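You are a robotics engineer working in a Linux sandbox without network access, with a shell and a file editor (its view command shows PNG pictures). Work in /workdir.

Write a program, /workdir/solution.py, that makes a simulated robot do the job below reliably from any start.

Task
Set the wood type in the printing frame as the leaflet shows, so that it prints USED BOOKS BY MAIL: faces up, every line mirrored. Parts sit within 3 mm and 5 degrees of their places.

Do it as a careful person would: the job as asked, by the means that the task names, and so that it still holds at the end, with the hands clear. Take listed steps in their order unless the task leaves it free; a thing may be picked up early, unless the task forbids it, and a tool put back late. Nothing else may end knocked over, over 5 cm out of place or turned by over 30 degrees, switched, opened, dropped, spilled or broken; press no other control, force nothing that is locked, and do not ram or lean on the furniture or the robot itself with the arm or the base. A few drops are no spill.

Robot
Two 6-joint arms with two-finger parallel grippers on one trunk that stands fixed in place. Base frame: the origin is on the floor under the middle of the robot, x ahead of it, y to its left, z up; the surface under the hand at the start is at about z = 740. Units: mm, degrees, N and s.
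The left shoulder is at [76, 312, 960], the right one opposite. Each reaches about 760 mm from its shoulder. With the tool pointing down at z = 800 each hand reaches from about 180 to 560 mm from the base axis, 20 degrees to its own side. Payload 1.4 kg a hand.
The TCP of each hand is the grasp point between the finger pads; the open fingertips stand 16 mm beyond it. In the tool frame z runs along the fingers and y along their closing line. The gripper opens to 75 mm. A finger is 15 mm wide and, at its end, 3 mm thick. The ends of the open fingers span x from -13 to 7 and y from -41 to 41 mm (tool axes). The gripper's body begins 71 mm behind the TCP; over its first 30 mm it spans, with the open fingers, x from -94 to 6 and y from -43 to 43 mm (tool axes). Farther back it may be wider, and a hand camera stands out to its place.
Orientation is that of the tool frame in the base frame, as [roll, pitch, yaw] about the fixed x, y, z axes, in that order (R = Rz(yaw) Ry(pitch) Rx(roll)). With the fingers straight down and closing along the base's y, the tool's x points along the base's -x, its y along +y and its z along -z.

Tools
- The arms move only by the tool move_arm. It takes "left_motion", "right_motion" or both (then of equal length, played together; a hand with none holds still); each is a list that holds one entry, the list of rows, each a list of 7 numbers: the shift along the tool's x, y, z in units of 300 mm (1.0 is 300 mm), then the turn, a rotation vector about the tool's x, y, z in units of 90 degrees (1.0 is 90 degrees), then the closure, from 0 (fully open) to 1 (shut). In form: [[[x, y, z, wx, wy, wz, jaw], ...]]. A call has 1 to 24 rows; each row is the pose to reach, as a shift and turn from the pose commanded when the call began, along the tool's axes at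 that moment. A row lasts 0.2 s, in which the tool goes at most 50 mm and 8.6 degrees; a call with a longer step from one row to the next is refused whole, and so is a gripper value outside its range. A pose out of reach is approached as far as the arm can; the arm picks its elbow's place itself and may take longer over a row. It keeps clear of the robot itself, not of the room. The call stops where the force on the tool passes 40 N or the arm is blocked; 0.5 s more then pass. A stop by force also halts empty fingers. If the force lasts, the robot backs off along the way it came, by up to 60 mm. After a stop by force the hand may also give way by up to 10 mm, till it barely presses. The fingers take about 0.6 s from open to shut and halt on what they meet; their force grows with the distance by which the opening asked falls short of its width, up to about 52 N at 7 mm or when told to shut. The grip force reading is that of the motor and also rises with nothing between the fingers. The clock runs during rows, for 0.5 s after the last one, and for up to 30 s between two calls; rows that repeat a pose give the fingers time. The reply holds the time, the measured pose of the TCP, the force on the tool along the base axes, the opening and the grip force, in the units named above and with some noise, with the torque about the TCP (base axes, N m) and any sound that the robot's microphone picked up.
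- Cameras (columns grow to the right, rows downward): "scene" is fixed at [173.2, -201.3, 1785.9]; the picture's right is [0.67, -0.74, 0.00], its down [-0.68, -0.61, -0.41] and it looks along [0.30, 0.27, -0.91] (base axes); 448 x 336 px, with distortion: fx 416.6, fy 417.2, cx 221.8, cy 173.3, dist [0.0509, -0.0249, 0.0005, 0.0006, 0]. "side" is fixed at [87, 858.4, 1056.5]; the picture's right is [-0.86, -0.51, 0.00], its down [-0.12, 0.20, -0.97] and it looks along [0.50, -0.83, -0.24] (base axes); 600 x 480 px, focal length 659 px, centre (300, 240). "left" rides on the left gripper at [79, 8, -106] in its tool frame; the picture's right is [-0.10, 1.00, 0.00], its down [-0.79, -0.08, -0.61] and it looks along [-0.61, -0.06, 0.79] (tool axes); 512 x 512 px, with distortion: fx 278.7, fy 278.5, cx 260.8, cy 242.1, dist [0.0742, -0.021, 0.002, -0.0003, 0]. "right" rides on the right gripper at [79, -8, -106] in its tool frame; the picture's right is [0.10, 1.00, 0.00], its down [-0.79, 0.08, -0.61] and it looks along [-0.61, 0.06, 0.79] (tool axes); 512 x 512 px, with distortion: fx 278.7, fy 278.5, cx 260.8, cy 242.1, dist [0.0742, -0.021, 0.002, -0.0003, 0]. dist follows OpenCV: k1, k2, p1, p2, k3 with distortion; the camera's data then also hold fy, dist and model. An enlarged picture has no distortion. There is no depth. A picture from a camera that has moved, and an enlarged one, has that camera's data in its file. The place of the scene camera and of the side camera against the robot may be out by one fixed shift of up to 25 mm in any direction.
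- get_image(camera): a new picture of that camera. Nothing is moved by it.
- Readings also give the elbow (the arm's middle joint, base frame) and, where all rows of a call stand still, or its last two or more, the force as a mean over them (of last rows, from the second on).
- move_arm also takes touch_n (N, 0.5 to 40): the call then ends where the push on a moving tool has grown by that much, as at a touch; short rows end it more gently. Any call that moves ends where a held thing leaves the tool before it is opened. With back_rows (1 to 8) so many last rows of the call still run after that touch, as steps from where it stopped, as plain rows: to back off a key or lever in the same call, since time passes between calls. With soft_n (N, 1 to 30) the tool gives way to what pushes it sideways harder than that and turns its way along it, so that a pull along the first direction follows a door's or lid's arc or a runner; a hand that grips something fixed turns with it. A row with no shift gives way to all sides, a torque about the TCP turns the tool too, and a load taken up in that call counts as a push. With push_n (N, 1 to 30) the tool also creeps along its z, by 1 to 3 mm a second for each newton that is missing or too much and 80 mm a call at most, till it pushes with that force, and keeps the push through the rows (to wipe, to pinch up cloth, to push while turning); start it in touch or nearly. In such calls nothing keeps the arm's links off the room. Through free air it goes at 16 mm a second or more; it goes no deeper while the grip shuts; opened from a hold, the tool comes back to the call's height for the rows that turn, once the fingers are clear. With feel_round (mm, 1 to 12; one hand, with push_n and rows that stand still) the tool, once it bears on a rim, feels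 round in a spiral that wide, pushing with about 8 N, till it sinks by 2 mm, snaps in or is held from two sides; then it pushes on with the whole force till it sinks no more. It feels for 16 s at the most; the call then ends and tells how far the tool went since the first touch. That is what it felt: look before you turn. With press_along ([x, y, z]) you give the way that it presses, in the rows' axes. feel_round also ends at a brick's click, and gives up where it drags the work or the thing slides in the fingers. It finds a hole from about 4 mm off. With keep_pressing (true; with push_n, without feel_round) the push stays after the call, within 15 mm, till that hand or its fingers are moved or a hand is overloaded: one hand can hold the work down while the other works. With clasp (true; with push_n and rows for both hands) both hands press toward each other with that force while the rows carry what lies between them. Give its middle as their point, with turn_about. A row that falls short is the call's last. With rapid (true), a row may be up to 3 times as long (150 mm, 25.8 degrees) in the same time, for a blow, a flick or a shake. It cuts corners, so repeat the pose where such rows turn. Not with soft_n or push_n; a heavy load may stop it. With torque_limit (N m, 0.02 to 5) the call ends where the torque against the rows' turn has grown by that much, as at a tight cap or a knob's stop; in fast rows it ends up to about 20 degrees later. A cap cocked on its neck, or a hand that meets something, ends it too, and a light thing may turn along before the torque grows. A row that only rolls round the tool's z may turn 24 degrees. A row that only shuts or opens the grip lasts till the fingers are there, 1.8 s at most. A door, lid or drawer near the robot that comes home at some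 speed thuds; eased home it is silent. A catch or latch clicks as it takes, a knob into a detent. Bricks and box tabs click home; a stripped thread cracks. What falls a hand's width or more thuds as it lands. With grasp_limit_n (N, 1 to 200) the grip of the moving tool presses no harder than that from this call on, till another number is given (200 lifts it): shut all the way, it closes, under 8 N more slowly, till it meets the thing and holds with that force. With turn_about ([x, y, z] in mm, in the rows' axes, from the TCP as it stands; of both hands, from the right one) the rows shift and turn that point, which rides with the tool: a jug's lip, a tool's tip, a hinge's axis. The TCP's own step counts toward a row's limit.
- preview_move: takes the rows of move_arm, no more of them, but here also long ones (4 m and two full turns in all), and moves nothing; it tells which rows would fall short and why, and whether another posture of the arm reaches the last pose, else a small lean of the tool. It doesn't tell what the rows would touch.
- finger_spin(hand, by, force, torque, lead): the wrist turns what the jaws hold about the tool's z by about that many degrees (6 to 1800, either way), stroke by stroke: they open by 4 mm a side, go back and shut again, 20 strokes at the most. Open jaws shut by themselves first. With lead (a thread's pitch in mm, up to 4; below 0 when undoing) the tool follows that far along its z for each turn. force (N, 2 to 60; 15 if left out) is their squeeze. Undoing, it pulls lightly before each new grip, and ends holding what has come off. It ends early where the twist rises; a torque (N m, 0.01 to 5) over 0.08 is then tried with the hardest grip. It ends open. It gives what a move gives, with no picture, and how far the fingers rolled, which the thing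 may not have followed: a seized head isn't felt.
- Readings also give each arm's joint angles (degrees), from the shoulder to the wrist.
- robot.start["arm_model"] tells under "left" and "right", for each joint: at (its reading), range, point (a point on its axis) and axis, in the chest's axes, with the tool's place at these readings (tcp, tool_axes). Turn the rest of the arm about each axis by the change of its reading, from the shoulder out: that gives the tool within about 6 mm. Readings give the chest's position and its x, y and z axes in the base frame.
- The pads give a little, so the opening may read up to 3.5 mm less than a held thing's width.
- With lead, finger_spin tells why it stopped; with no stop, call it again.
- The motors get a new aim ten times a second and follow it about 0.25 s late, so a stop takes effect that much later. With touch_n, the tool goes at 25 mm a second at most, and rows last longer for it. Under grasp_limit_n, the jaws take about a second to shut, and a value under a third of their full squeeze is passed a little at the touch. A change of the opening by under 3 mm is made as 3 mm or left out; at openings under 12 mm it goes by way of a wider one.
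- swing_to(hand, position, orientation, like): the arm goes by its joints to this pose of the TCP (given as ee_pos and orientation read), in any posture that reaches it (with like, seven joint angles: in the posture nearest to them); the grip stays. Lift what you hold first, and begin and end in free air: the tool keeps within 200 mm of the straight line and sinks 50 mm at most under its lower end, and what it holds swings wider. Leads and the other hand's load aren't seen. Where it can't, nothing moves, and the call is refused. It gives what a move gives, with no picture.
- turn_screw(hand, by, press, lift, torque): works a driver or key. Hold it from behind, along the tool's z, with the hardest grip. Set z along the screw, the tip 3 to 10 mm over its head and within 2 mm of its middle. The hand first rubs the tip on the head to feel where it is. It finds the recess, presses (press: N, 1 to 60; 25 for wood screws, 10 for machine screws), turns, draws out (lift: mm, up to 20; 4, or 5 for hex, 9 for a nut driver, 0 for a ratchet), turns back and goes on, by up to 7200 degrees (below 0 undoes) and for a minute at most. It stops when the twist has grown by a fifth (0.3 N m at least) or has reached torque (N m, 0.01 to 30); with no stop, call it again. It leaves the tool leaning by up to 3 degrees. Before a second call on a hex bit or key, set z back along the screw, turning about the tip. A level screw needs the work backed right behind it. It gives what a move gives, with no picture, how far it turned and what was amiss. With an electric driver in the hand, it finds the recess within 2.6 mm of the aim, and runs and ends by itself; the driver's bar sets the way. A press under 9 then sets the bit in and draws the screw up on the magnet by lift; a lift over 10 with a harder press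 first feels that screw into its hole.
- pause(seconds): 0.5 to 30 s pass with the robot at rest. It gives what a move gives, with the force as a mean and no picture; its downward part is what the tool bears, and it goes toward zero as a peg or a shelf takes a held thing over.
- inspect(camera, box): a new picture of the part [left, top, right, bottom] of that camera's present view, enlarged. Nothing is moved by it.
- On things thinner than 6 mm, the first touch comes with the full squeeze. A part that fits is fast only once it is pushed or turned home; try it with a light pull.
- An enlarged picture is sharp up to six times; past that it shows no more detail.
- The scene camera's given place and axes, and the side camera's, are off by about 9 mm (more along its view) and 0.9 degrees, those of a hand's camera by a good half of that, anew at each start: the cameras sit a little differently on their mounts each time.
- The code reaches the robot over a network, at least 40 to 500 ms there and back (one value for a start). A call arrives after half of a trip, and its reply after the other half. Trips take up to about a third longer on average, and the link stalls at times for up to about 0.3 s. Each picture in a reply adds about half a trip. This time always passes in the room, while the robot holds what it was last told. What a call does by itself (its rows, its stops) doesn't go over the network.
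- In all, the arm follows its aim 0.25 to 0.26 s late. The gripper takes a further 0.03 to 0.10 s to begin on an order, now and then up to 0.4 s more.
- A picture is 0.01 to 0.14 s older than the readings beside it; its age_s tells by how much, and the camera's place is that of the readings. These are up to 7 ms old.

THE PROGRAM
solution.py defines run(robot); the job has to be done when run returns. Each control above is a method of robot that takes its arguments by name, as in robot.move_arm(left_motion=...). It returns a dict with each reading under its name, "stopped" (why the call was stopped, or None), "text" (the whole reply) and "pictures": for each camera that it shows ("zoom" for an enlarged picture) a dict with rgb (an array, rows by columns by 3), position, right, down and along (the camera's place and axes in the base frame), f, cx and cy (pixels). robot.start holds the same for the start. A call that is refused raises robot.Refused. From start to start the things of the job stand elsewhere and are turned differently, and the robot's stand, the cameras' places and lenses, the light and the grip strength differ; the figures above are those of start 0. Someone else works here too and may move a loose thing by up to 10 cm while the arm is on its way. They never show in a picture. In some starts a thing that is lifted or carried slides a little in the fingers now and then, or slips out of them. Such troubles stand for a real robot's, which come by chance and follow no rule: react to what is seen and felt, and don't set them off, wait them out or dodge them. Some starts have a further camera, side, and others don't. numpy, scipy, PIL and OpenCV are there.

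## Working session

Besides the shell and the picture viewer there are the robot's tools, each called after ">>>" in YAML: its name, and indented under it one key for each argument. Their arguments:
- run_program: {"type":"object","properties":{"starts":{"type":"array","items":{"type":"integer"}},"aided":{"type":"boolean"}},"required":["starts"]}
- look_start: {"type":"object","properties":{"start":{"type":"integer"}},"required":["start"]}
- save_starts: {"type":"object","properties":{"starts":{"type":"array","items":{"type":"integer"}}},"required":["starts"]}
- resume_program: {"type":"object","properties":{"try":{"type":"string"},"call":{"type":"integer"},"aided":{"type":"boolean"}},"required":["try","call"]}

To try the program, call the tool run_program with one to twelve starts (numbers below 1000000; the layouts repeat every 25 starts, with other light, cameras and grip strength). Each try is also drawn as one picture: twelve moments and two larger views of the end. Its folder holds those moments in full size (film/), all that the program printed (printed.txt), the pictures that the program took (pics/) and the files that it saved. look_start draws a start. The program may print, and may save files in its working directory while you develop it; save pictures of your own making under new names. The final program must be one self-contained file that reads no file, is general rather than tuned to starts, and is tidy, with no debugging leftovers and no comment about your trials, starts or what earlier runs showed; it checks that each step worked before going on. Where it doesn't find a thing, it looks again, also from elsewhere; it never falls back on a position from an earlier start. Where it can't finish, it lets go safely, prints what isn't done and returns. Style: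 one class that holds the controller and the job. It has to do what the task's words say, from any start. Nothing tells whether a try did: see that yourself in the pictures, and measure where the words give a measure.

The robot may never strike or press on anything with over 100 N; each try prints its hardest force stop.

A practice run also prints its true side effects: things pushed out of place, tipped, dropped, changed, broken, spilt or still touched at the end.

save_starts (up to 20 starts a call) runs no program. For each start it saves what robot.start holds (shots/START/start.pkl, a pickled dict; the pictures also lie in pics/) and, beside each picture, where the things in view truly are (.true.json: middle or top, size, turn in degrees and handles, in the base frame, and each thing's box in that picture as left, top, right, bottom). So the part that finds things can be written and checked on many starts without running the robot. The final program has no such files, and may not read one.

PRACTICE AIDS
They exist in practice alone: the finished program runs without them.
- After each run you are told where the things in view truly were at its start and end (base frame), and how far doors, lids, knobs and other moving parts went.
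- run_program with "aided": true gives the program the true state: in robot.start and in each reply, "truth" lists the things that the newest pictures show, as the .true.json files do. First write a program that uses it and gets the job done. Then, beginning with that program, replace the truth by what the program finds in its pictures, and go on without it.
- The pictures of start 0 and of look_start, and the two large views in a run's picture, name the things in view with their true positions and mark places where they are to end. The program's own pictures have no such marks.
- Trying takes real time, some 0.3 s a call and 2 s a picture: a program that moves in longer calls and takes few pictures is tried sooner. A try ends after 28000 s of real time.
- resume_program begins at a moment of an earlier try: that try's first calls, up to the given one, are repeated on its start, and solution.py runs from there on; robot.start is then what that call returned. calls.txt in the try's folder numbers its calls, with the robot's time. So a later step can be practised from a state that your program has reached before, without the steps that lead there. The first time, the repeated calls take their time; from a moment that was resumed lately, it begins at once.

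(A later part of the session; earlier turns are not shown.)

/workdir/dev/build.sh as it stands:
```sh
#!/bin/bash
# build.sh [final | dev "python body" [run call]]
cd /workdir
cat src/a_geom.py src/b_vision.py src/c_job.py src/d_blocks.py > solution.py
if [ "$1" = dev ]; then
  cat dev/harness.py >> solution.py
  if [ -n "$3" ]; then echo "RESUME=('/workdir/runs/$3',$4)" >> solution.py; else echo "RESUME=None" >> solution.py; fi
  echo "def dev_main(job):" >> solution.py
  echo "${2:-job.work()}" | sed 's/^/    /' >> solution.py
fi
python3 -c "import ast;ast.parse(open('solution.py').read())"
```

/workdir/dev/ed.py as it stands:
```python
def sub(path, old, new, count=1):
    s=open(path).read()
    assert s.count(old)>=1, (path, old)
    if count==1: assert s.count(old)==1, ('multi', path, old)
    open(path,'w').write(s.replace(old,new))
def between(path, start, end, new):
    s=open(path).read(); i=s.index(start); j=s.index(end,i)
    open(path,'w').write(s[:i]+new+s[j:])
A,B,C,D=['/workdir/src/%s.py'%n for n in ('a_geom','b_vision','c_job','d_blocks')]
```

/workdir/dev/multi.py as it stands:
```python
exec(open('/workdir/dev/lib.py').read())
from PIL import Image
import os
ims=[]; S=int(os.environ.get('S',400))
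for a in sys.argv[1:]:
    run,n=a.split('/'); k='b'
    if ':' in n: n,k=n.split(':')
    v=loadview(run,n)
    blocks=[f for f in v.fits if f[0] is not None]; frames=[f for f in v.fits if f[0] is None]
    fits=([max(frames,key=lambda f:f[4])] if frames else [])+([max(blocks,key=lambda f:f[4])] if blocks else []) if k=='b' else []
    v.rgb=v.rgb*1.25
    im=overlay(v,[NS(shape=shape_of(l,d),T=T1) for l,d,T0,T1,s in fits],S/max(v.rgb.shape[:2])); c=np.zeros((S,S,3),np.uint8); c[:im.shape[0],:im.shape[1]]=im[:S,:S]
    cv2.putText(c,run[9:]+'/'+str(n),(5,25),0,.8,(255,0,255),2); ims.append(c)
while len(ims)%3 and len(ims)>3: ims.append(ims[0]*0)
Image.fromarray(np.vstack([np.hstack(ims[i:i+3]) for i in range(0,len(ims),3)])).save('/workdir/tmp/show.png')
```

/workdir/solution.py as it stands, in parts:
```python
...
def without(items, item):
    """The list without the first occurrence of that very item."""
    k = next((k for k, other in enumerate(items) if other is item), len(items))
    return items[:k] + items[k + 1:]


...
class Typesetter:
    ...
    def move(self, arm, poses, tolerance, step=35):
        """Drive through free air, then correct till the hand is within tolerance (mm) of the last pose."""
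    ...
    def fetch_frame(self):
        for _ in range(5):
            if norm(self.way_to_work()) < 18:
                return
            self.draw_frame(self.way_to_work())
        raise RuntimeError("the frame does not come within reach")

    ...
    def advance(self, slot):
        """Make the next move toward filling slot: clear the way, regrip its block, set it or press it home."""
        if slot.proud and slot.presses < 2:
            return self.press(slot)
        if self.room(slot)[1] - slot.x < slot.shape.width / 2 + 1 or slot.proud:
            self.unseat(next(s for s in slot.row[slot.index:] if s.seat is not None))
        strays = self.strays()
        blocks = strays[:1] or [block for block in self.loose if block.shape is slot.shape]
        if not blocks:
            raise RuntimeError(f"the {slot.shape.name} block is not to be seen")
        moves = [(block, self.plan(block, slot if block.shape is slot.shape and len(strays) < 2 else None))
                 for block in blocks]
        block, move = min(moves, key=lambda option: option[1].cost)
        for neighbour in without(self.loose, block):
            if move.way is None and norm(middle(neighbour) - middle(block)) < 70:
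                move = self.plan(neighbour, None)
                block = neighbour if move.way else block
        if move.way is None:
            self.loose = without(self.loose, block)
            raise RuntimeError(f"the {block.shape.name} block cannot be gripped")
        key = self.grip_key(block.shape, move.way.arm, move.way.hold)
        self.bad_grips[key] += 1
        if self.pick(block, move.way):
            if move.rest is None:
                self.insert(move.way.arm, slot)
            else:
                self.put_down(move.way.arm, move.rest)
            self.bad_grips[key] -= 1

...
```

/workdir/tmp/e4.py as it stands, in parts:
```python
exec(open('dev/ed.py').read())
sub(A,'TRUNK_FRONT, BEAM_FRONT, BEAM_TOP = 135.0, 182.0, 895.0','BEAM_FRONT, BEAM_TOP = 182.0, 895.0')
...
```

View /workdir/tmp/show.png

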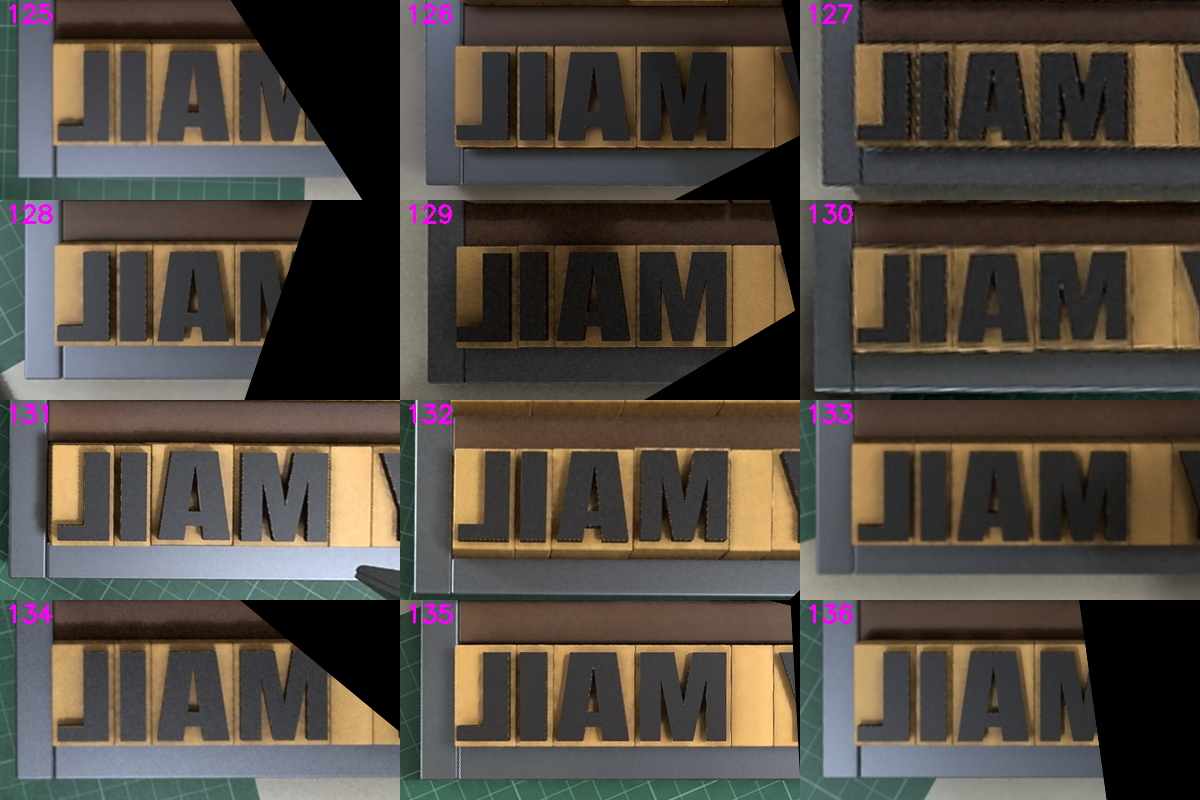

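```bash
cd /workdir && grep -n -E '!! (advance|drive|pick|insert|put_down|sight)|\] advance|leaning|unseat|\] +press|take_stock$|\] +pick |put_down' runs/036_start130/log.txt | grep -v CK | cut -c1-210 | sed -n 1,90p
```

```text
2:[0 0s] take_stock
201:[114 244s] advance slot(star,-67,59)
206:[114 244s]  pick {shape=star T=<[ 633.8 -239.3  746. ] y-91.7 t0.4> score=0.99} {arm=right hold=<[ 3.8  0.  22.8] ty90.0 t28.3> width=32.00 slack=8 cost=3.52 direct=False}
217:[121 268s]  put_down right <[ 418.  -141.   740.2] y-90.0 t0.3>
228:[128 280s] advance slot(star,-67,59)
233:[128 280s]  pick {shape=star T=<[ 417.9 -141.8  740. ] y-90.3 t0.0> score=0.99} {arm=right hold=<[ 0.5  0.  26.1] ty180.0 t10.0> width=36.00 slack=8 cost=1.25 direct=True}
276:[149 318s] advance slot(D,-38,59)
279:[149 318s]  pick {shape=D T=<[ 470.6 -303.3  744.4] y-91.3 t0.6> score=0.98} {arm=right hold=<[-2.  0. 25.] ty-180.0 t0.2> width=36.00 slack=8 cost=0.05 direct=True}
330:[174 360s] advance slot(E,-14,59)
333:[174 360s]  pick {shape=E T=<[559.6 340.1 743.4] y-88.1 t1.0> score=1.00} {arm=left hold=<[-1.8  0.  25. ] ty180.0 t1.0> width=36.00 slack=8 cost=0.60 direct=True}
392:[206 417s] advance slot(S,9,59)
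395:[206 417s]  pick {shape=S T=<[479.1 197.7 744. ] y-90.8 t1.1> score=1.00} {arm=left hold=<[-2.2 -0.  25. ] ty180.0 t1.0> width=36.00 slack=8 cost=0.05 direct=True}
455:[235 465s] advance slot(U,35,59)
458:[235 465s]  pick {shape=U T=<[534.1 286.3 744.6] y92.5 t1.0> score=0.99} {arm=left hold=<[-2.2 -0.  25. ] ty180.0 t1.0> width=36.00 slack=8 cost=0.00 direct=True}
508:[262 518s] advance slot(star,65,59)
511:[262 518s]  pick {shape=star T=<[639.1 268.7 744.2] y-89.3 t0.5> score=1.00} {arm=left hold=<[ 3.7 -0.  22.9] ty90.0 t27.7> width=32.00 slack=8 cost=3.54 direct=False}
529:[274 540s]  put_down left <[371.  235.  740.1] y180.0 t0.3>
541:[283 556s] advance slot(star,65,59)
544:[283 556s]  pick {shape=star T=<[371.  234.5 740. ] y179.8 t0.0> score=1.00} {arm=left hold=<[-2.  0. 25.] ty180.0 t0.0> width=36.00 slack=8 cost=0.00 direct=True}
587:[304 593s] advance slot(large S,-68,0)
590:[304 593s]  pick {shape=large S T=<[638.8 339.4 745.4] y-89.3 t0.6> score=0.99} {arm=left hold=<[ 3.8  0.  22.9] ty90.0 t27.9> width=29.00 slack=8 cost=3.57 direct=False}
608:[317 617s]  put_down left <[371.  235.  740.1] y180.0 t0.1>
619:[325 632s] advance slot(large S,-68,0)
622:[325 632s]  pick {shape=large S T=<[370.1 234.1 740. ] y179.8 t0.0> score=0.99} {arm=left hold=<[-2.  0. 25.] ty180.0 t0.0> width=48.00 slack=8 cost=0.00 direct=True}
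662:[343 665s] advance slot(large K,-38,0)
665:[343 665s]  pick {shape=large K T=<[ 466.7 -375.   745.8] y-89.1 t0.6> score=0.98} {arm=right hold=<[ 0.5 -0.  26.1] ty-180.0 t9.9> width=48.00 slack=8 cost=1.30 direct=True}
686:[358 697s]    !! drive RuntimeError('the right arm stopped: stopped in row 11 (right hand): the held thing left the tool; the commanded pose is now the measured one')
687:[358 697s]   !! insert RuntimeError('the right arm stopped: stopped in row 11 (right hand): the held thing left the tool; the commanded pose is now the measured one')
688:[358 697s]  !! advance RuntimeError('the right arm stopped: stopped in row 11 (right hand): the held thing left the tool; the commanded pose is now the measured one')
690:[358 697s] take_stock
762:[378 704s] advance slot(large K,-38,0)
765:[378 704s]  pick {shape=large K T=<[ 481.5 -295.1  745. ] y-90.5 t0.6> score=0.98} {arm=right hold=<[ 0.5 -0.  26.1] ty-180.0 t9.9> width=48.00 slack=8 cost=2.30 direct=True}
819:[406 768s] advance slot(large O,-4,0)
824:[406 768s]  pick {shape=large O T=<[558.6 197.3 745.5] y-94.9 t1.4> score=1.00} {arm=left hold=<[-2.2  0.  25. ] ty180.0 t1.4> width=48.00 slack=8 cost=0.80 direct=True}
883:[436 826s] advance slot(large O,32,0)
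886:[436 826s]  pick {shape=large O T=<[ 553.6 -234.6  747.3] y-97.4 t0.1> score=0.99} {arm=right hold=<[-2.  0. 25.] ty180.0 t0.1> width=48.00 slack=8 cost=1.03 direct=True}
935:[461 878s] advance slot(large B,65,0)
938:[461 878s]  pick {shape=large B T=<[479.6 340.4 744. ] y-87.0 t1.0> score=0.97} {arm=left hold=<[-2.2  0.  25. ] ty-0.0 t1.0> width=48.00 slack=8 cost=0.00 direct=True}
1002:[495 942s] advance slot(L,-72,-59)
1005:[495 942s]  pick {shape=L T=<[ 630.7 -312.1  744.5] y-98.0 t0.3> score=0.98} {arm=right hold=<[ 3.8  0.  22.8] ty90.0 t28.1> width=22.00 slack=8 cost=3.53 direct=False}
1017:[504 967s]  put_down right <[277.  141.  740.1] y60.0 t0.1>
1028:[512 983s] advance slot(L,-72,-59)
1031:[512 983s]  pick {shape=L T=<[274.3 142.5 740. ] y60.3 t0.0> score=0.98} {arm=left hold=<[-2.  0. 25.] ty-180.0 t0.0> width=36.00 slack=8 cost=1.18 direct=True}
1079:[538 1036s] advance slot(I,-54,-59)
1082:[538 1036s]  pick {shape=I T=<[ 627.2 -384.8  743.8] y-95.0 t0.3> score=0.98} {arm=right hold=<[ 3.8 -0.  22.8] ty90.0 t28.1> width=13.00 slack=8 cost=3.52 direct=False}
1100:[550 1061s]  put_down right <[ 418.  -141.   740.1] y-90.0 t0.1>
1111:[557 1074s] advance slot(I,-54,-59)
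1114:[557 1074s]  pick {shape=I T=<[ 418.2 -141.   740. ] y-90.0 t0.0> score=0.98} {arm=right hold=<[ 0.5  0.  26.1] ty180.0 t10.0> width=36.00 slack=8 cost=1.25 direct=True}
1158:[580 1115s] advance slot(A,-34,-59)
1161:[580 1115s]  pick {shape=A T=<[ 546.3 -379.   747.1] y-95.7 t0.1> score=0.98} {arm=right hold=<[ 0.5  0.  26.1] ty180.0 t10.1> width=36.00 slack=8 cost=1.26 direct=True}
1209:[605 1161s] advance slot(M,-2,-59)
1212:[605 1161s]  pick {shape=M T=<[638.7 196.8 744.7] y-93.2 t0.5> score=0.97} {arm=left hold=<[ 3.8  0.  22.8] ty90.0 t28.1> width=34.00 slack=8 cost=4.30 direct=False}
1227:[618 1189s]  put_down left <[371.  235.  740.1] y180.0 t0.1>
1239:[627 1205s] advance slot(M,-2,-59)
1242:[627 1205s]  pick {shape=M T=<[372.1 234.  740. ] y179.7 t0.0> score=0.97} {arm=left hold=<[-2.  0. 25.] ty-180.0 t0.0> width=36.00 slack=8 cost=0.00 direct=True}
1282:[645 1240s] advance slot(blank,22,-59)
1285:[645 1240s]  pick {shape=blank T=<[ 550.6 -307.9  744. ] y-92.4 t0.8> score=0.97} {arm=right hold=<[-2.1  0.  25. ] ty180.0 t0.5> width=36.00 slack=8 cost=0.06 direct=True}
1343:[677 1295s] advance slot(Y,43,-59)
1346:[677 1295s]  pick {shape=Y T=<[ 474.1 -230.8  745.4] y-94.7 t0.4> score=0.99} {arm=right hold=<[-2.  0. 25.] ty-180.0 t0.2> width=36.00 slack=8 cost=0.03 direct=True}
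1391:[699 1340s] advance slot(B,68,-59)
1394:[699 1340s]  pick {shape=B T=<[479.6 268.7 744. ] y-87.8 t1.5> score=1.00} {arm=left hold=<[-2.2 -0.  25. ] ty0.0 t1.2> width=36.00 slack=8 cost=0.08 direct=True}
1481:[740 1432s]   !! drive RuntimeError('the left arm stopped: stopped in row 3 (left hand): the held thing left the tool; the commanded pose is now the measured one')
1486:[742 1434s] take_stock
1618:[809 1653s] advance slot(star,-67,59)
1619:[809 1653s]  unseat slot(D,-38,59)
1622:[809 1653s]  pick {shape=D T=<[480.1 -27.3 747. ] y-154.5 t0.0>} {arm=right hold=<[ 1.3 -0.  30.5] ty180.0 t10.0> width=36.00 slack=8 cost=2.25 direct=True}
1633:[816 1666s]  put_down right <[277. 141. 740.] y-120.0 t0.0>
1643:[822 1677s] advance slot(star,-67,59)
1644:[822 1677s]  !! advance RuntimeError('the star block is not to be seen')
1646:[822 1677s] take_stock
1698:[854 1758s]    leaning [848, 850, 852, 854] [513.7  -6.3 766. ] [star,large S] -> {shape=star T=<[515.7 -12.3 755.3] y-154.9 t29.8> score=0.92 gain=834.96} 20 s
1711:[867 1813s]    leaning [860, 863, 865, 867] [494.2  19.2 766. ] [large S] -> {shape=large S T=<[484.1  36.2 753.5] y-154.7 t13.9> score=0.92 gain=564.57} 10 s
1716:[869 1832s] advance slot(star,-67,59)
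1719:[869 1832s]  pick {shape=star T=<[515.7 -12.3 755.3] y-154.9 t29.8> score=0.92 gain=834.96} {arm=right hold=<[-2.7  0.  24.7] ty-180.0 t9.8> width=36.00 slack=8 cost=2.50 direct=False}
1730:[877 1847s]  put_down right <[ 324.  -141.   740.1] y180.0 t0.2>
1742:[885 1860s] advance slot(star,-67,59)
1745:[885 1860s]  pick {shape=large S T=<[484.1  36.2 753.5] y-154.7 t13.9> score=0.92 gain=564.57} {arm=left hold=<[-2.   0.  29.5] ty180.0 t0.1> width=48.00 slack=3 cost=3.86 direct=True}
1758:[892 1873s] advance slot(star,-67,59)
1761:[892 1873s]  !! advance RuntimeError('the large S block cannot be gripped')
1763:[892 1873s] take_stock
1812:[925 1952s]    leaning [919, 921, 923, 925] [488.   26.7 766. ] [large S] -> {shape=large S T=<[483.7  36.5 753.1] y-154.7 t13.6> score=0.93 gain=561.15} 10 s
1817:[927 1970s] advance slot(star,-67,59)
1820:[927 1970s]  pick {shape=large S T=<[483.7  36.5 753.1] y-154.7 t13.6> score=0.93 gain=561.15} {arm=left hold=<[-2.   0.  29.5] ty180.0 t0.1> width=48.00 slack=3 cost=4.84 direct=True}
1833:[934 1981s] advance slot(star,-67,59)
1836:[934 1981s]  !! advance RuntimeError('the large S block cannot be gripped')
1838:[934 1981s] take_stock
1894:[967 2060s]    leaning [961, 963, 965, 967] [351.5  11.7 766. ] [large S] -> None 9 s
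1907:[979 2105s]    leaning [973, 975, 977, 979] [375.5 -48.3 766. ] [large S] -> None 10 s
1920:[993 2154s]    leaning [985, 988, 991, 993] [470.   50.7 766. ] [large S] -> {shape=large S T=<[482.8  37.1 753.1] y-154.7 t13.6> score=0.91 gain=598.90} 10 s
1925:[995 2172s] advance slot(star,-67,59)
```

```bash
cd /workdir && sed -n '1455,1490p;1740,1762p;1925,2030p' runs/036_start130/log.txt | grep -v -E 'CK|look |identify|still|seat slot' | cut -c1-200 | head -120; S=500 python3 dev/multi.py 036_start130/854:0 036_start130/867:0 036_start130/925:0 036_start130/993:0
```

```text
[724 1400s] draw_frame [149.6   5.    0. ]
[724 1400s]  frame_grip [149.6   5.    0. ]
[724 1400s]   -> [left,{cost=69.07 key=[frame,-2,0,180] x=-2.50 y=0.00 T=<[374.3   1.2 777.2] ty27.1 t28.0> route=[149.6   5.    0. ] width=48 opening=57.00}]
[725 1406s]  grip left (57.0,) 56.5 0.1
[727 1413s]  drive left 23 <[374.3   1.2 817.2] ty27.1 t28.0> miss [-0.6  1.  -1.2] [0.1 0.2 0. ] lead [ 2.   0.2  0.2 -0.3 -0.4 -0.2] F [-0.2, 0.4, -0.4] w 56.5
[728 1413s]  row [-0.1 -0.3  1.4 -0.4 -0.3 -0.1] 0.85 1
[729 1415s]  drive left 1 <[374.3   1.5 798.6] ty27.1 t28.0> miss [ 1.  -0.3  0.5] [0.  0.2 0.2] lead [ 0.9  0.6 -0.3 -0.3 -0.5 -0.3] F [0.0, 0.5, 0.3] w 56.5
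[730 1417s]  drive left 2 <[374.3   1.5 778.6] ty27.1 t28.0> miss [-0.5  0.9 -0.9] [-0.1 -0.4 -0.3] lead [ 0.9  0.6 -0.3 -0.3 -0.5 -0.3] F [-0.9, 1.0, 0.4] w 56.5
[731 1418s]  grip left (0,) 46.7 56.2
[732 1420s]  drive left 1 <[387.6   2.9 778.5] ty27.1 t28.0> miss [-11.5   0.5  -0.3] [-0.2  2.  -0.1] lead [ 0.9  0.6 -0.3 -0.3 -0.5 -0.3] F [-6.9, -0.6, 6.0] w 46.7
[733 1421s]  drive left 1 <[390.1   3.8 782.4] ty27.1 t28.0> miss [-11.9  -0.5  -2.9] [-0.2  3.5 -0.4] lead [12.5  0.1 -0.2 -0.1 -2.5 -0.3] F [-8.5, -1.1, 6.7] w 46.7
[734 1422s]  drive left 1 <[392.1   3.7 784.1] ty27.1 t28.0> miss [-12.8   0.6  -4.5] [-0.3  3.2 -0.7] lead [24.5  0.6  2.3  0.1 -6.   0.1] F [-13.1, -3.1, 5.0] w 46.7
[735 1424s]  drive left 1 <[393.3   4.6 783.1] ty27.1 t28.0> miss [-12.4   0.3  -3.8] [-0.2  3.2 -0.8] lead [37.3 -0.   6.4  0.4 -9.2  0.7] F [-17.7, -5.5, 9.8] w 46.7
[736 1425s]  drive left 1 <[394.9   5.2 786.2] ty27.1 t28.0> miss [-11.    0.1  -6.4] [-0.1  3.1 -1. ] lead [ 49.7  -0.3   9.8   0.6 -12.4   1.5] F [-19.2, -3.1, 5.3] w 46.7
[737 1427s]  drive left 1 <[397.9   5.5 783.5] ty27.1 t28.0> miss [-5.2  0.5 -3.7] [ 0.3  1.7 -1.2] lead [ 60.7  -0.5  15.7   0.6 -15.5   2.4] F [-17.2, -3.0, 4.6] w 46.7
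[738 1428s]  drive left 1 <[406.7   6.2 783. ] ty27.1 t28.0> miss [-3.1  1.2 -3.4] [ 0.6  1.1 -1.2] lead [ 65.8  -1.   19.2   0.2 -17.3   3.6] F [-17.7, -1.3, 1.4] w 46.7
[739 1430s]  drive left 1 <[417.6   7.4 778.5] ty27.1 t28.0> miss [ 0.9  1.8 -0.4] [ 1.  -0.4 -0.8] lead [ 68.9  -2.3  22.5  -0.5 -18.4   4.7] F [-18.5, -1.8, 4.9] w 46.7
[740 1432s]      STOP stopped in row 3 (left hand): the held thing left the tool; the commanded pose is now the measured one
[740 1432s]   !! drive RuntimeError('the left arm stopped: stopped in row 3 (left hand): the held thing left the tool; the commanded pose is now the measured one')
[741 1433s]  drive left 1 <[496.9   9.2 775.5] ty34.8 t44.0> miss [-0.   0.8  0.7] [-0.3 -0.4 -0.3] lead [ 0.9  0.6 -0.3 -0.3 -0.5 -0.3] F [-0.4, 0.2, 1.3] w 0.0
[742 1434s]  grip left (57.0,) 56.8 0.0
[742 1434s]  !! draw_frame RuntimeError('the left arm stopped: stopped in row 3 (left hand): the held thing left the tool; the commanded pose is now the measured one')
[742 1434s] take_stock
[742 1434s]  free_hands
[743 1436s]   grip left (62.8,) 62.6 0.0
[744 1438s]   drive left 1 <[515.6  -5.3 812.4] ty38.8 t48.0> miss [ 0.9 -0.2 -1.3] [-0.6 -0.7 -0.2] lead [-0.1  0.8  1.1  0.3  0.1 -0.1] F [0.6, -1.5, -0.3] w 62.6
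[744 1438s]  find_frame
[885 1860s]    drive right 1 <[ 326.  -141.2  803.3] ty-0.4 t14.9> miss [ 0.1 -0.9 -1.9] [ 0.1  0.5 -0.3] lead [-0.5  1.2  1.8  0.1 -0.1 -0.1] F [0.0, 0.0, -1.4] w 52.5
[885 1860s] advance slot(star,-67,59)
[885 1860s]  plan {shape=large S T=<[484.1  36.2 753.5] y-154.7 t13.9> score=0.92 gain=564.57} None
[885 1860s]   -> {cost=8.15 way={arm=left hold=<[-2.   0.  29.5] ty180.0 t0.1> width=48.00 slack=3 cost=3.86 direct=True} rest=<[371.  235.  740.1] y-180.0 t0.1>}
[885 1860s]  pick {shape=large S T=<[484.1  36.2 753.5] y-154.7 t13.9> score=0.92 gain=564.57} {arm=left hold=<[-2.   0.  29.5] ty180.0 t0.1> width=48.00 slack=3 cost=3.86 direct=True}
[886 1861s]   grip left (np.float64(54.0),) 53.6 0.0
[887 1865s]   drive right 14 <[ 260. -400.  910.] ty0.0 t0.0> miss [0.3 2.7 1.2] [ 0.1 -0.2  0. ] lead [-0.7 -1.5  0.6  0.   0.1 -0.1] F [0.8, -0.2, 0.6] w 52.5
[889 1871s]   drive left 20 <[479.3  41.7 813.1] ty25.3 t13.9> miss [-1.2  1.6  0.1] [ 0.1 -0.1 -0.2] lead [ 0.6 -1.5  0.2 -0.3  0.1  0.1] F [-0.9, 0.9, 0.2] w 53.6
[889 1871s]   sight left {shape=large S T=<[484.1  36.2 753.5] y-154.7 t13.9> score=0.92 gain=564.57}
[890 1871s]    -> True
[891 1873s]   drive left 1 <[478.1  41.4 812.1] ty25.2 t14.1> miss [ 0.2 -0.2  0.7] [-0.2  0.1 -0.1] lead [ 0.4 -1.3 -0.6 -0.1  0.   0.2] F [-0.9, 0.0, 0.0] w 53.6
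[891 1873s]   sight left {shape=large S T=<[483.   35.7 752.5] y-154.8 t14.1> score=0.92 gain=564.57}
[892 1873s]    -> True
[892 1873s]   -> False
[892 1873s] advance slot(star,-67,59)
[892 1873s]  plan {shape=large S T=<[483.3  36.  752.6] y-154.8 t14.0> score=0.92 gain=564.57} None
[892 1873s]   -> {cost=inf way=None rest=None}
[892 1873s]  !! advance RuntimeError('the large S block cannot be gripped')
[995 2172s] advance slot(star,-67,59)
[995 2172s]  plan {shape=large S T=<[482.8  37.1 753.1] y-154.7 t13.6> score=0.91 gain=598.90} None
[995 2172s]   -> {cost=inf way=None rest=None}
[995 2172s]  !! advance RuntimeError('the large S block cannot be gripped')
[995 2172s] take_stock
[995 2172s]  free_hands
[995 2172s]  find_frame
[996 2172s]   spot_frame view [430.   0. 740.] 240 range(0, 360, 6)
[996 2172s]    -> {T=<[422.4   8.6 740.3] y-154.8 t2.7> score=0.90}
[997 2172s]   spot_frame view [422.4   8.6 740.3] 15 [-154.75]
[997 2172s]    -> {T=<[422.6   8.6 739.5] y-154.8 t2.5> score=0.93}
[997 2172s]  look_into slot(star,-67,59)
[999 2184s]   drive right 21 <[479.1   6.  867.8] ty92.4 t12.0> miss [-1.9 -1.4  0.9] [ 0.4 -0.2  0. ] lead [ 0.5  0.2 -0.7 -0.1  0.1  0.3] F [-0.2, -0.7, 0.2] w 75.1
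[1000 2184s]   row [-0.7 -0.7  0.5  0.3  0.2  0. ] 0.77 7
[1002 2193s]   drive right 21 <[ 260. -400.  910.] ty0.0 t0.0> miss [ 1.4 -0.2  0. ] [-0.3 -0.   0.5] lead [-0.8  0.5 -0.7  0.2  0.1 -0.2] F [1.7, -0.7, 0.1] w 75.1
[1004 2202s]   drive left 30 <[460.6 -21.5 863.5] ty-135.2 t12.0> miss [-0.2  0.3  0.3] [-0.2  0.1 -0. ] lead [-0.5 -0.5 -0.1  0.  -0.1 -0.1] F [-0.8, 0.4, -0.8] w 74.8
[1005 2202s]   row [ 0.   0.6  1.9 -0.3  0.3 -0.2] 0.86 1
[1005 2202s]  survey
[1007 2211s]   drive left 30 <[260. 400. 910.] ty0.0 t0.0> miss [-0.6 -0.7  0.1] [ 0.1 -0.2 -0.3] lead [ 0.1  0.3 -0.3 -0.   0.2  0.1] F [1.1, 0.6, 0.6] w 74.8
[1010 2211s]   scan scene [430.   0. 740.] 600 0.78 False
[1013 2211s]    -> [[ 385.8 -566.2  740. ],[ 470.5 -597.   740. ]]
[1014 2211s]   examine [ 385.8 -566.2  740. ]
[1014 2211s]   examine [ 470.5 -597.   740. ]
[1014 2211s]   examine [380.   22.2 767. ]
[1015 2216s]    grip left (75,) 74.8 0.0
[1017 2225s]    drive left 31 <[402.8  50.2 859.6] ty-141.0 t0.0> miss [-0.4  0.4  1.4] [0.  0.1 0.2] lead [ 0.5 -0.1 -1.6 -0.1  0.1 -0.1] F [0.5, -0.5, -0.3] w 74.8
[1020 2232s]    drive left 20 <[356.3  49.5 859.6] ty-61.0 t0.0> miss [ 0.9 -0.3 -1.2] [-0.2 -0.2 -0.3] lead [-0.4  0.2 -0.4  0.2  0.2  0.2] F [-0.8, -0.4, 0.1] w 74.8
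[1022 2237s]    drive left 13 <[327.8   9.  850.7] ty-21.0 t16.0> miss [-0.5 -0.3 -0.1] [ 0.   0.2 -0. ] lead [ 0.1  0.5 -0.4  0.1  0.   0.2] F [0.6, 0.7, -0.1] w 74.8
[1024 2243s]    drive left 19 <[368.1 -12.  859.6] ty59.0 t0.0> miss [ 0.2 -0.   0.5] [ 0.3 -0.2  0. ] lead [-0.1  0.4 -0.9 -0.1  0.2  0.3] F [-0.7, 0.4, -0.8] w 74.8
[1025 2243s]    leaning [1018, 1021, 1023, 1025] [380.   22.2 766. ] [large S] -> None 10 s
[1025 2243s]   examine [410.   35.7 767. ]
[1026 2256s]    grip left (75,) 74.8 0.1
[1029 2268s]    drive left 45 <[430.9  65.2 859.6] ty-137.1 t0.0> miss [-0.8  0.1 -0.6] [0.  0.2 0.6] lead [ 0.8  0.3 -0.3 -0.2 -0.  -0.3] F [-0.4, -0.6, 0.9] w 74.8
[1031 2274s]    drive left 19 <[384.5  61.4 859.6] ty-57.1 t0.0> miss [1.  0.3 0.6] [-0.4 -0.2 -0.4] lead [-0.3  0.1 -0.9  0.3  0.2  0. ] F [-0.3, 0.2, 0.7] w 74.8
[1033 2279s]    drive left 13 <[358.8  19.  850.7] ty-17.1 t16.0> miss [-0.6 -0.5 -0.2] [-0.   0.3 -0.3] lead [ 0.3  0.6 -0.7  0.3 -0.1  0.4] F [-0.3, 0.5, -0.3] w 74.8
[1035 2285s]    drive left 19 <[400.5   0.7 859.6] ty62.9 t0.0> miss [ 0.4  0.8 -1.3] [ 0.5 -0.1  0.3] lead [-0.  -0.3  0.6 -0.2  0.   0.1] F [0.9, -1.9, 0.7] w 74.8
[1036 2285s]    leaning [1030, 1032, 1034, 1036] [410.   35.7 766. ] [large S] -> None 10 s
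[1036 2285s]   examine [440.   49.2 767. ]
[1037 2297s]    grip left (75,) 74.8 0.1
[1040 2309s]    drive left 45 <[459.   80.  859.6] ty-133.4 t0.0> miss [-1.  -0.6  0.7] [-0.1 -0.1  0.2] lead [ 1.   0.3 -0.1 -0.1  0.1 -0.1] F [0.9, 0.0, 0.5] w 74.8
[1043 2317s]    drive left 20 <[412.9  73.2 859.6] ty-53.4 t0.0> miss [1.7 1.  0.8] [-0.1 -0.1 -0.4] lead [-0.7 -0.7 -0.8  0.   0.2  0.4] F [0.3, 0.0, 0.2] w 74.8
[1045 2322s]    drive left 13 <[390.   29.3 850.7] ty-13.4 t16.0> miss [-0.6 -1.3 -0.3] [-0.1  0.3  0.3] lead [-0.1  0.5 -0.6  0.1 -0.   0. ] F [-0.4, 0.9, -0.3] w 74.8
[1047 2328s]    drive left 19 <[432.7  13.7 859.6] ty66.6 t0.0> miss [-0.3 -0.1  0.1] [ 0.2 -0.  -0.2] lead [ 0.3  0.6 -0.7 -0.1 -0.   0.3] F [-0.7, 0.4, -0.4] w 74.8
[1048 2328s]    leaning [1041, 1044, 1046, 1048] [440.   49.2 766. ] [large S] -> None 10 s
[1050 2346s]   drive left 28 <[328.7  46.8 957.2] ty-61.7 t0.0> miss [ 0.4  0.6 -0.5] [-0.1 -0.2  0.6] lead [-0.1  0.1 -0.2  0.   0.2 -0.3] F [0.7, 0.4, -0.7] w 74.8
[1050 2346s]   scan left [330.  60. 740.] 190 0.72 False
[1052 2346s]    -> []
[1053 2353s]   drive left 19 <[506.6  93.1 950.5] ty-123.8 t12.0> miss [-1.3  0.7 -0.5] [ 0.2  0.3 -0.1] lead [ 1.2 -0.6  0.3 -0.1 -0.1 -0.2] F [0.0, -0.4, 0.6] w 74.8
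[1053 2353s]   scan left [560.  80. 740.] 190 0.72 False
[1055 2353s]    -> []
[1056 2358s]   drive left 15 <[561.8 266.5 896.1] ty-61.1 t12.0> miss [ 0.8  0.2 -0.6] [-0.1 -0.2 -0.5] lead [ 0.4 -0.8  0.9 -0.1  0.1  0.3] F [-0.5, -0.9, -0.7] w 74.8
[1056 2358s]   scan left [590. 290. 740.] 190 0.72 False
[1058 2358s]    -> []
[1059 2362s]   drive left 9 <[519.7 424.1 952.2] ty-43.3 t12.0> miss [ 0.5 -1.   0.3] [ 0.2 -0.1  0.3] lead [-0.1  0.2  0.7 -0.2  0.2  0. ] F [1.7, 0.1, -0.9] w 74.8
[1059 2362s]   scan left [560. 450. 740.] 190 0.72 False
[1061 2362s]    -> []
[1062 2367s]   drive left 12 <[337.8 289.3 957.2] ty-20.0 t0.0> miss [ 0.2 -0.1 -0.2] [-0.1  0.2 -0.1] lead [-0.3  0.3  0.9 -0.2  0.   0.1] F [1.5, -0.4, -0.7] w 74.8
[1062 2367s]   scan left [330. 300. 740.] 190 0.72 False
```

View /workdir/tmp/show.png

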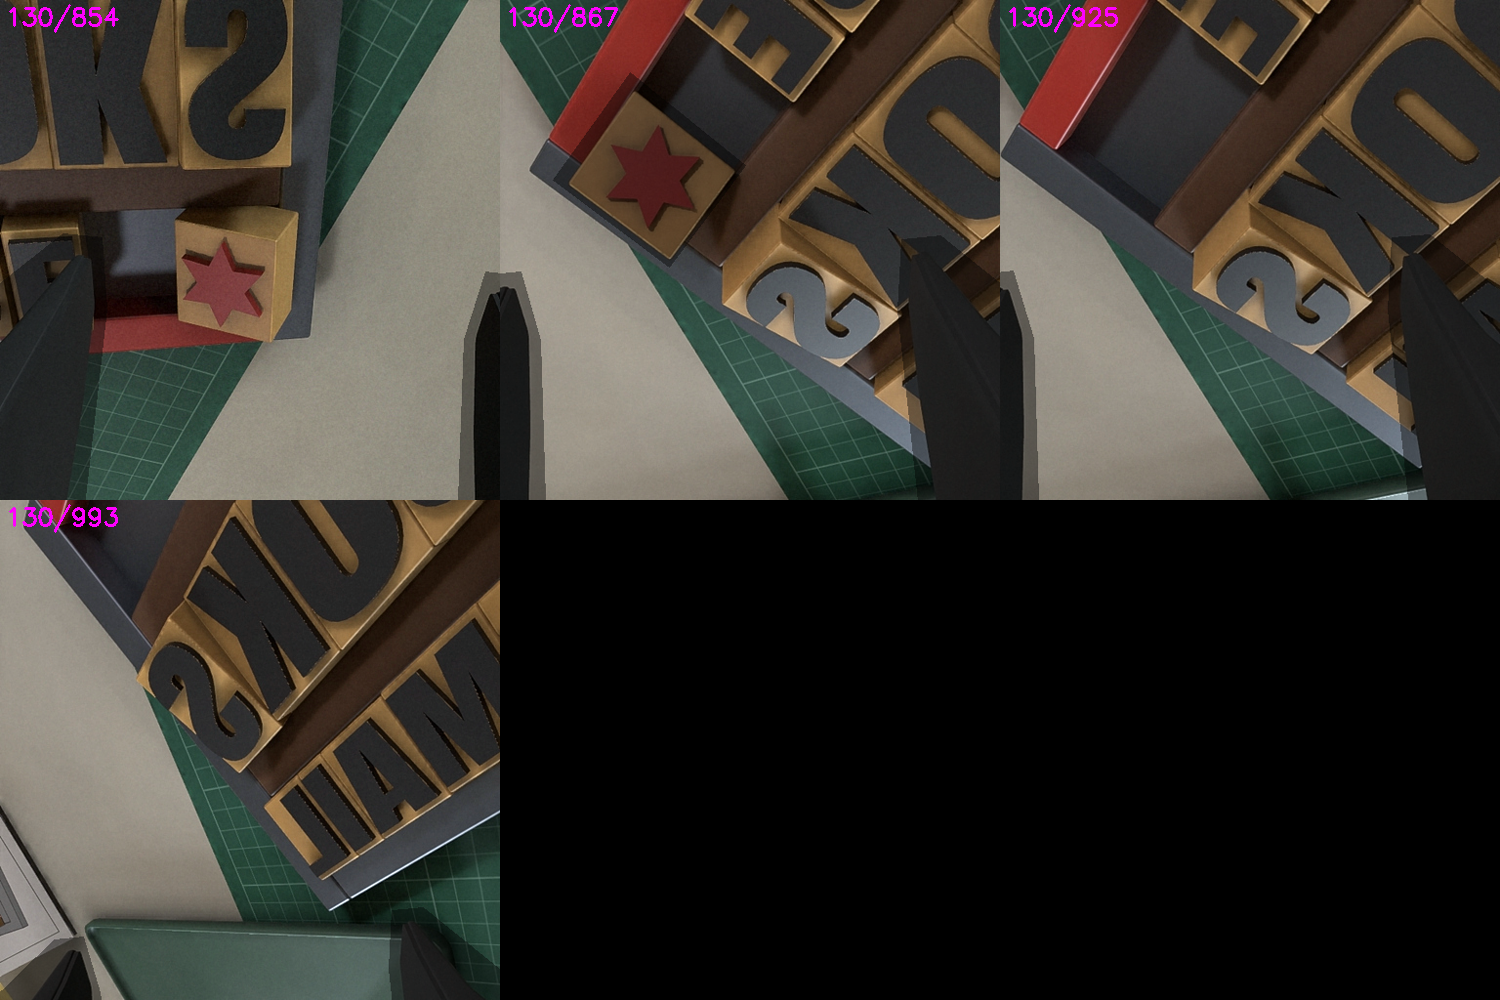

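```bash
cd /workdir && sed -n '2030,$p' runs/036_start130/log.txt | grep -E '!! |\] advance|leaning|unseat|\] +press|take_stock$|\] +pick |put_down|draw_frame|cost=' | grep -v CK | cut -c1-190 | head -50; echo; grep -H '!! draw_frame' runs/0{29,30,31,32,36}_*/log.txt | cut -c1-200; grep -h -A2 ' draw_frame' runs/0{29,30,31,32,36}_*/log.txt | grep -o 'width=[0-9.]*' | sort | uniq -c
```

```text
[1119 2502s] advance slot(star,-67,59)
[1119 2502s]   -> {cost=3.71 way={arm=right hold=<[ 3.3  0.  26.6] ty180.0 t19.9> width=36.00 slack=8 cost=3.71 direct=True} rest=None}
[1119 2502s]  pick {shape=star T=<[ 327.1 -139.6  745.6] y179.7 t0.1> score=0.98} {arm=right hold=<[ 3.3  0.  26.6] ty180.0 t19.9> width=36.00 slack=8 cost=3.71 direct=True}
[1140 2543s] advance slot(D,-38,59)
[1140 2543s]  unseat slot(E,-14,59)
[1140 2543s]   -> {cost=6.85 way={arm=right hold=<[ 1.3  0.  30.5] ty180.0 t10.0> width=36.00 slack=8 cost=2.25 direct=True} rest=<[277. -47. 740.] y-120.0 t0.0>}
[1140 2543s]  pick {shape=E T=<[459.1 -39.  747. ] y-154.8 t0.0>} {arm=right hold=<[ 1.3  0.  30.5] ty180.0 t10.0> width=36.00 slack=8 cost=2.25 direct=True}
[1153 2564s]  put_down right <[277. -47. 740.] y-120.0 t0.0>
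[1161 2577s] advance slot(D,-38,59)
[1161 2577s]   -> {cost=1.30 way={arm=right hold=<[ 0.5 -0.  26.1] ty180.0 t9.9> width=36.00 slack=8 cost=1.30 direct=True} rest=None}
[1161 2577s]  pick {shape=D T=<[275.9 137.2 741.9] y-120.0 t0.6> score=0.99} {arm=right hold=<[ 0.5 -0.  26.1] ty180.0 t9.9> width=36.00 slack=8 cost=1.30 direct=True}
[1179 2613s] advance slot(E,-14,59)
[1179 2613s]  unseat slot(S,9,59)
[1179 2613s]   -> {cost=5.68 way={arm=right hold=<[-2.   0.  29.5] ty180.0 t0.0> width=36.00 slack=8 cost=1.00 direct=True} rest=<[ 324. -282.  740.] y-180.0 t0.0>}
[1179 2613s]  pick {shape=S T=<[438.7 -48.6 747. ] y-154.8 t0.0>} {arm=right hold=<[-2.   0.  29.5] ty180.0 t0.0> width=36.00 slack=8 cost=1.00 direct=True}
[1187 2628s]  put_down right <[ 324. -282.  740.] y-180.0 t0.0>
[1194 2640s] advance slot(E,-14,59)
[1194 2640s]   -> {cost=1.25 way={arm=right hold=<[ 0.5  0.  26.1] ty180.0 t10.0> width=36.00 slack=8 cost=1.25 direct=True} rest=None}
[1194 2640s]  pick {shape=E T=<[277.7 -47.  740. ] y-120.1 t0.0>} {arm=right hold=<[ 0.5  0.  26.1] ty180.0 t10.0> width=36.00 slack=8 cost=1.25 direct=True}
[1215 2679s] advance slot(S,9,59)
[1215 2679s]  unseat slot(U,35,59)
[1215 2679s]   -> {cost=5.50 way={arm=right hold=<[-2.  -0.  29.5] ty180.0 t0.0> width=36.00 slack=8 cost=1.00 direct=True} rest=<[277. -47. 740.] y-120.0 t0.0>}
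[1215 2679s]  pick {shape=U T=<[415.2 -59.7 747. ] y-154.8 t0.0>} {arm=right hold=<[-2.  -0.  29.5] ty180.0 t0.0> width=36.00 slack=8 cost=1.00 direct=True}
[1223 2694s]  put_down right <[277. -47. 740.] y-120.0 t0.0>
[1230 2705s] advance slot(S,9,59)
[1230 2705s]   -> {cost=0.06 way={arm=right hold=<[-2.  0. 25.] ty-180.0 t0.0> width=36.00 slack=8 cost=0.06 direct=True} rest=None}
[1230 2705s]  pick {shape=S T=<[ 323.8 -282.   740. ] y-179.8 t0.0>} {arm=right hold=<[-2.  0. 25.] ty-180.0 t0.0> width=36.00 slack=8 cost=0.06 direct=True}
[1250 2745s] advance slot(U,35,59)
[1250 2745s]  unseat slot(star,65,59)
[1250 2745s]   -> {cost=5.57 way={arm=right hold=<[-2.   0.  29.5] ty-90.0 t0.0> width=32.00 slack=8 cost=1.00 direct=False} rest=<[ 324. -282.  740.] y90.0 t0.0>}
[1250 2745s]  pick {shape=star T=<[388.  -72.5 747. ] y-154.8 t0.0>} {arm=right hold=<[-2.   0.  29.5] ty-90.0 t0.0> width=32.00 slack=8 cost=1.00 direct=False}
[1263 2768s]  put_down right <[ 324. -282.  740.] y90.0 t0.0>
[1272 2784s] advance slot(U,35,59)
[1272 2784s]   -> {cost=0.00 way={arm=right hold=<[-2.  0. 25.] ty-180.0 t0.0> width=36.00 slack=8 cost=0.00 direct=True} rest=None}
[1272 2784s]  pick {shape=U T=<[277.2 -47.2 740. ] y-119.6 t0.0>} {arm=right hold=<[-2.  0. 25.] ty-180.0 t0.0> width=36.00 slack=8 cost=0.00 direct=True}
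[1295 2827s] advance slot(star,65,59)
[1295 2827s]   -> {cost=1.46 way={arm=right hold=<[-2.  0. 25.] ty180.0 t0.0> width=36.00 slack=8 cost=1.46 direct=True} rest=None}
[1295 2827s]  pick {shape=star T=<[ 324.6 -281.5  740. ] y89.7 t0.0>} {arm=right hold=<[-2.  0. 25.] ty180.0 t0.0> width=36.00 slack=8 cost=1.46 direct=True}
[1322 2879s] advance slot(large S,-68,0)
[1322 2879s]  press slot(large S,-68,0)
[1338 2911s] draw_frame [105.6  -0.1   0. ]
[1338 2911s]   -> [right,{cost=83.58 key=[frame,-36,0,180] x=-36.50 y=0.00 T=<[449.   21.  777.2] ty25.2 t28.0> route=[105.6  -0.1   0. ] width=48 opening=57.00}]
[1411 3136s] advance slot(blank,22,-59)
[1411 3136s]  press slot(blank,22,-59)

runs/030_start53/log.txt:[956 1904s]  !! draw_frame RuntimeError('the left arm stopped: stopped in row 3 (left hand): the arm was blocked (hand on something outside); the commanded pose is now the mea
runs/031_start77/log.txt:[57 124s]    !! draw_frame RuntimeError('the frame is no longer where it stood')
runs/031_start78/log.txt:[873 1858s]  !! draw_frame RuntimeError('the left arm stopped: stopped in row 3 (left hand): the arm was blocked; the commanded pose is now the measured one')
runs/031_start79/log.txt:[761 1260s]  !! draw_frame RuntimeError('the right arm stopped: stopped in row 3 (right hand): the held thing left the tool; the commanded pose is now the measured one')
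runs/032_start103/log.txt:[1440 2682s]  !! draw_frame RuntimeError('the left arm stopped: stopped in row 3 (left hand): the arm was blocked; the commanded pose is now the measured one')
runs/036_start128/log.txt:[771 1735s]  !! draw_frame RuntimeError('the left arm stopped: stopped in row 3 (left hand): the arm was blocked; the commanded pose is now the measured one')
runs/036_start130/log.txt:[742 1434s]  !! draw_frame RuntimeError('the left arm stopped: stopped in row 3 (left hand): the held thing left the tool; the commanded pose is now the measured one')
     56 width=14.00
     22 width=36
     49 width=48
```

```bash
cd /workdir && python3 - <<'E'
exec(open('dev/ed.py').read())
sub(D,'''        if move.way is None:
            self.loose = without(self.loose, block)
''','''        if move.way is None:
            if strays:
                self.fetch_frame()
            self.loose = without(self.loose, block)
''')
E
ls runs/036_start130/ck_* | sed 's/.*ck_//' | sort -n | tr '\n' ' '; dev/build.sh dev 'try: job.set_type()
except RuntimeError as e: print(e); job.shaken = True; job.work()' 036_start130 885; tail -5 solution.py
```

```text
0.pkl 19.pkl 54.pkl 80.pkl 104.pkl 114.pkl 128.pkl 136.pkl 149.pkl 159.pkl 174.pkl 187.pkl 206.pkl 216.pkl 235.pkl 247.pkl 262.pkl 283.pkl 291.pkl 304.pkl 325.pkl 333.pkl 343.pkl 357.pkl 358.pkl 363.pkl 377.pkl 378.pkl 389.pkl 406.pkl 418.pkl 436.pkl 445.pkl 461.pkl 474.pkl 495.pkl 512.pkl 524.pkl 538.pkl 557.pkl 565.pkl 580.pkl 593.pkl 605.pkl 627.pkl 635.pkl 645.pkl 655.pkl 677.pkl 688.pkl 699.pkl 711.pkl 721.pkl 742.pkl 753.pkl 755.pkl 809.pkl 822.pkl 836.pkl 844.pkl 854.pkl 869.pkl 885.pkl 892.pkl 906.pkl 915.pkl 927.pkl 934.pkl 948.pkl 957.pkl 967.pkl 979.pkl 995.pkl 1005.pkl 1014.pkl 1025.pkl 1036.pkl 1085.pkl 1089.pkl 1113.pkl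 1119.pkl 1128.pkl 1140.pkl 1161.pkl 1168.pkl 1179.pkl 1194.pkl 1201.pkl 1215.pkl 1230.pkl 1237.pkl 1250.pkl 1272.pkl 1279.pkl 1295.pkl 1304.pkl 1322.pkl 1335.pkl 1411.pkl 1425.pkl 1434.pkl LAST = [0]
RESUME=('/workdir/runs/036_start130',885)
def dev_main(job):
    try: job.set_type()
    except RuntimeError as e: print(e); job.shaken = True; job.work()
```

>>> resume_program:
  try: "runs/036_start130"
  call: 885

```text
start 130: the program ran to its end; ended at 3851 s after 732 calls; force stops 0; side effects: none; picture: runs/037_start130/film.png
truly, at the start (base frame, mm): printing frame middle [525.0, 8.0, 749.0], turned -152.0 degrees; star block middle [635.0, 270.0, 756.0], turned -89.0 degrees; letter u block middle [530.0, 288.0, 756.0], turned 93.0 degrees; letter s block middle [475.0, 198.0, 756.0], turned -90.0 degrees; letter e block middle [555.0, 342.0, 756.0], turned -88.0 degrees; letter d block middle [468.0, -302.0, 756.0], turned -91.0 degrees; star block middle [632.0, -238.0, 756.0], turned -91.0 degrees; large letter b block middle [475.0, 342.0, 756.0], turned -87.0 degrees; large letter o block middle [552.0, -234.0, 756.0], turned -97.0 degrees; large letter o block middle [555.0, 198.0, 756.0], turned -95.0 degrees; large letter k block middle [465.0, -374.0, 756.0], turned -89.0 degrees; large letter s block middle [635.0, 342.0, 756.0], turned -89.0 degrees; letter b block middle [475.0, 270.0, 756.0], turned -87.0 degrees; letter y block middle [472.0, -231.0, 756.0], turned -94.0 degrees; blank block middle [548.0, -306.0, 754.0], turned -92.0 degrees; letter m block middle [635.0, 198.0, 756.0], turned -93.0 degrees
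truly, at the end (base frame, mm): printing frame middle [527.0, 14.0, 749.0], turned -155.0 degrees; star block middle [491.0, -67.0, 758.0], turned -155.0 degrees; letter u block middle [518.0, -54.0, 758.0], turned -155.0 degrees; letter s block middle [542.0, -43.0, 758.0], turned -155.0 degrees; letter e block middle [562.0, -34.0, 758.0], turned -155.0 degrees; letter d block middle [584.0, -24.0, 758.0], turned -155.0 degrees; star block middle [611.0, -12.0, 758.0], turned -155.0 degrees; large letter b block middle [466.0, -13.0, 758.0], turned -155.0 degrees; large letter o block middle [497.0, 1.0, 758.0], turned -155.0 degrees; large letter o block middle [529.0, 15.0, 758.0], turned -155.0 degrees; large letter k block middle [561.0, 30.0, 758.0], turned -155.0 degrees; large letter s block middle [589.0, 43.0, 758.0], turned -155.0 degrees; letter b block middle [439.0, 38.0, 758.0], turned -155.0 degrees; letter y block middle [462.0, 48.0, 758.0], turned -155.0 degrees; blank block middle [481.0, 57.0, 756.0], turned -155.0 degrees; letter m block middle [503.0, 67.0, 758.0], turned -155.0 degrees
the large S block cannot be gripped
Taking stock again: the large S block cannot be gripped.
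Taking stock again: the large S block is no longer where it lay.
Taking stock again: the large S block cannot be gripped.
Taking stock again: the large S block is no longer where it lay.
Taking stock again: the large S block cannot be gripped.
The type is set, and the frame stands 6 mm from where it stood.
set 18 real 1966 s; calls 1617 ; mishaps 10
```

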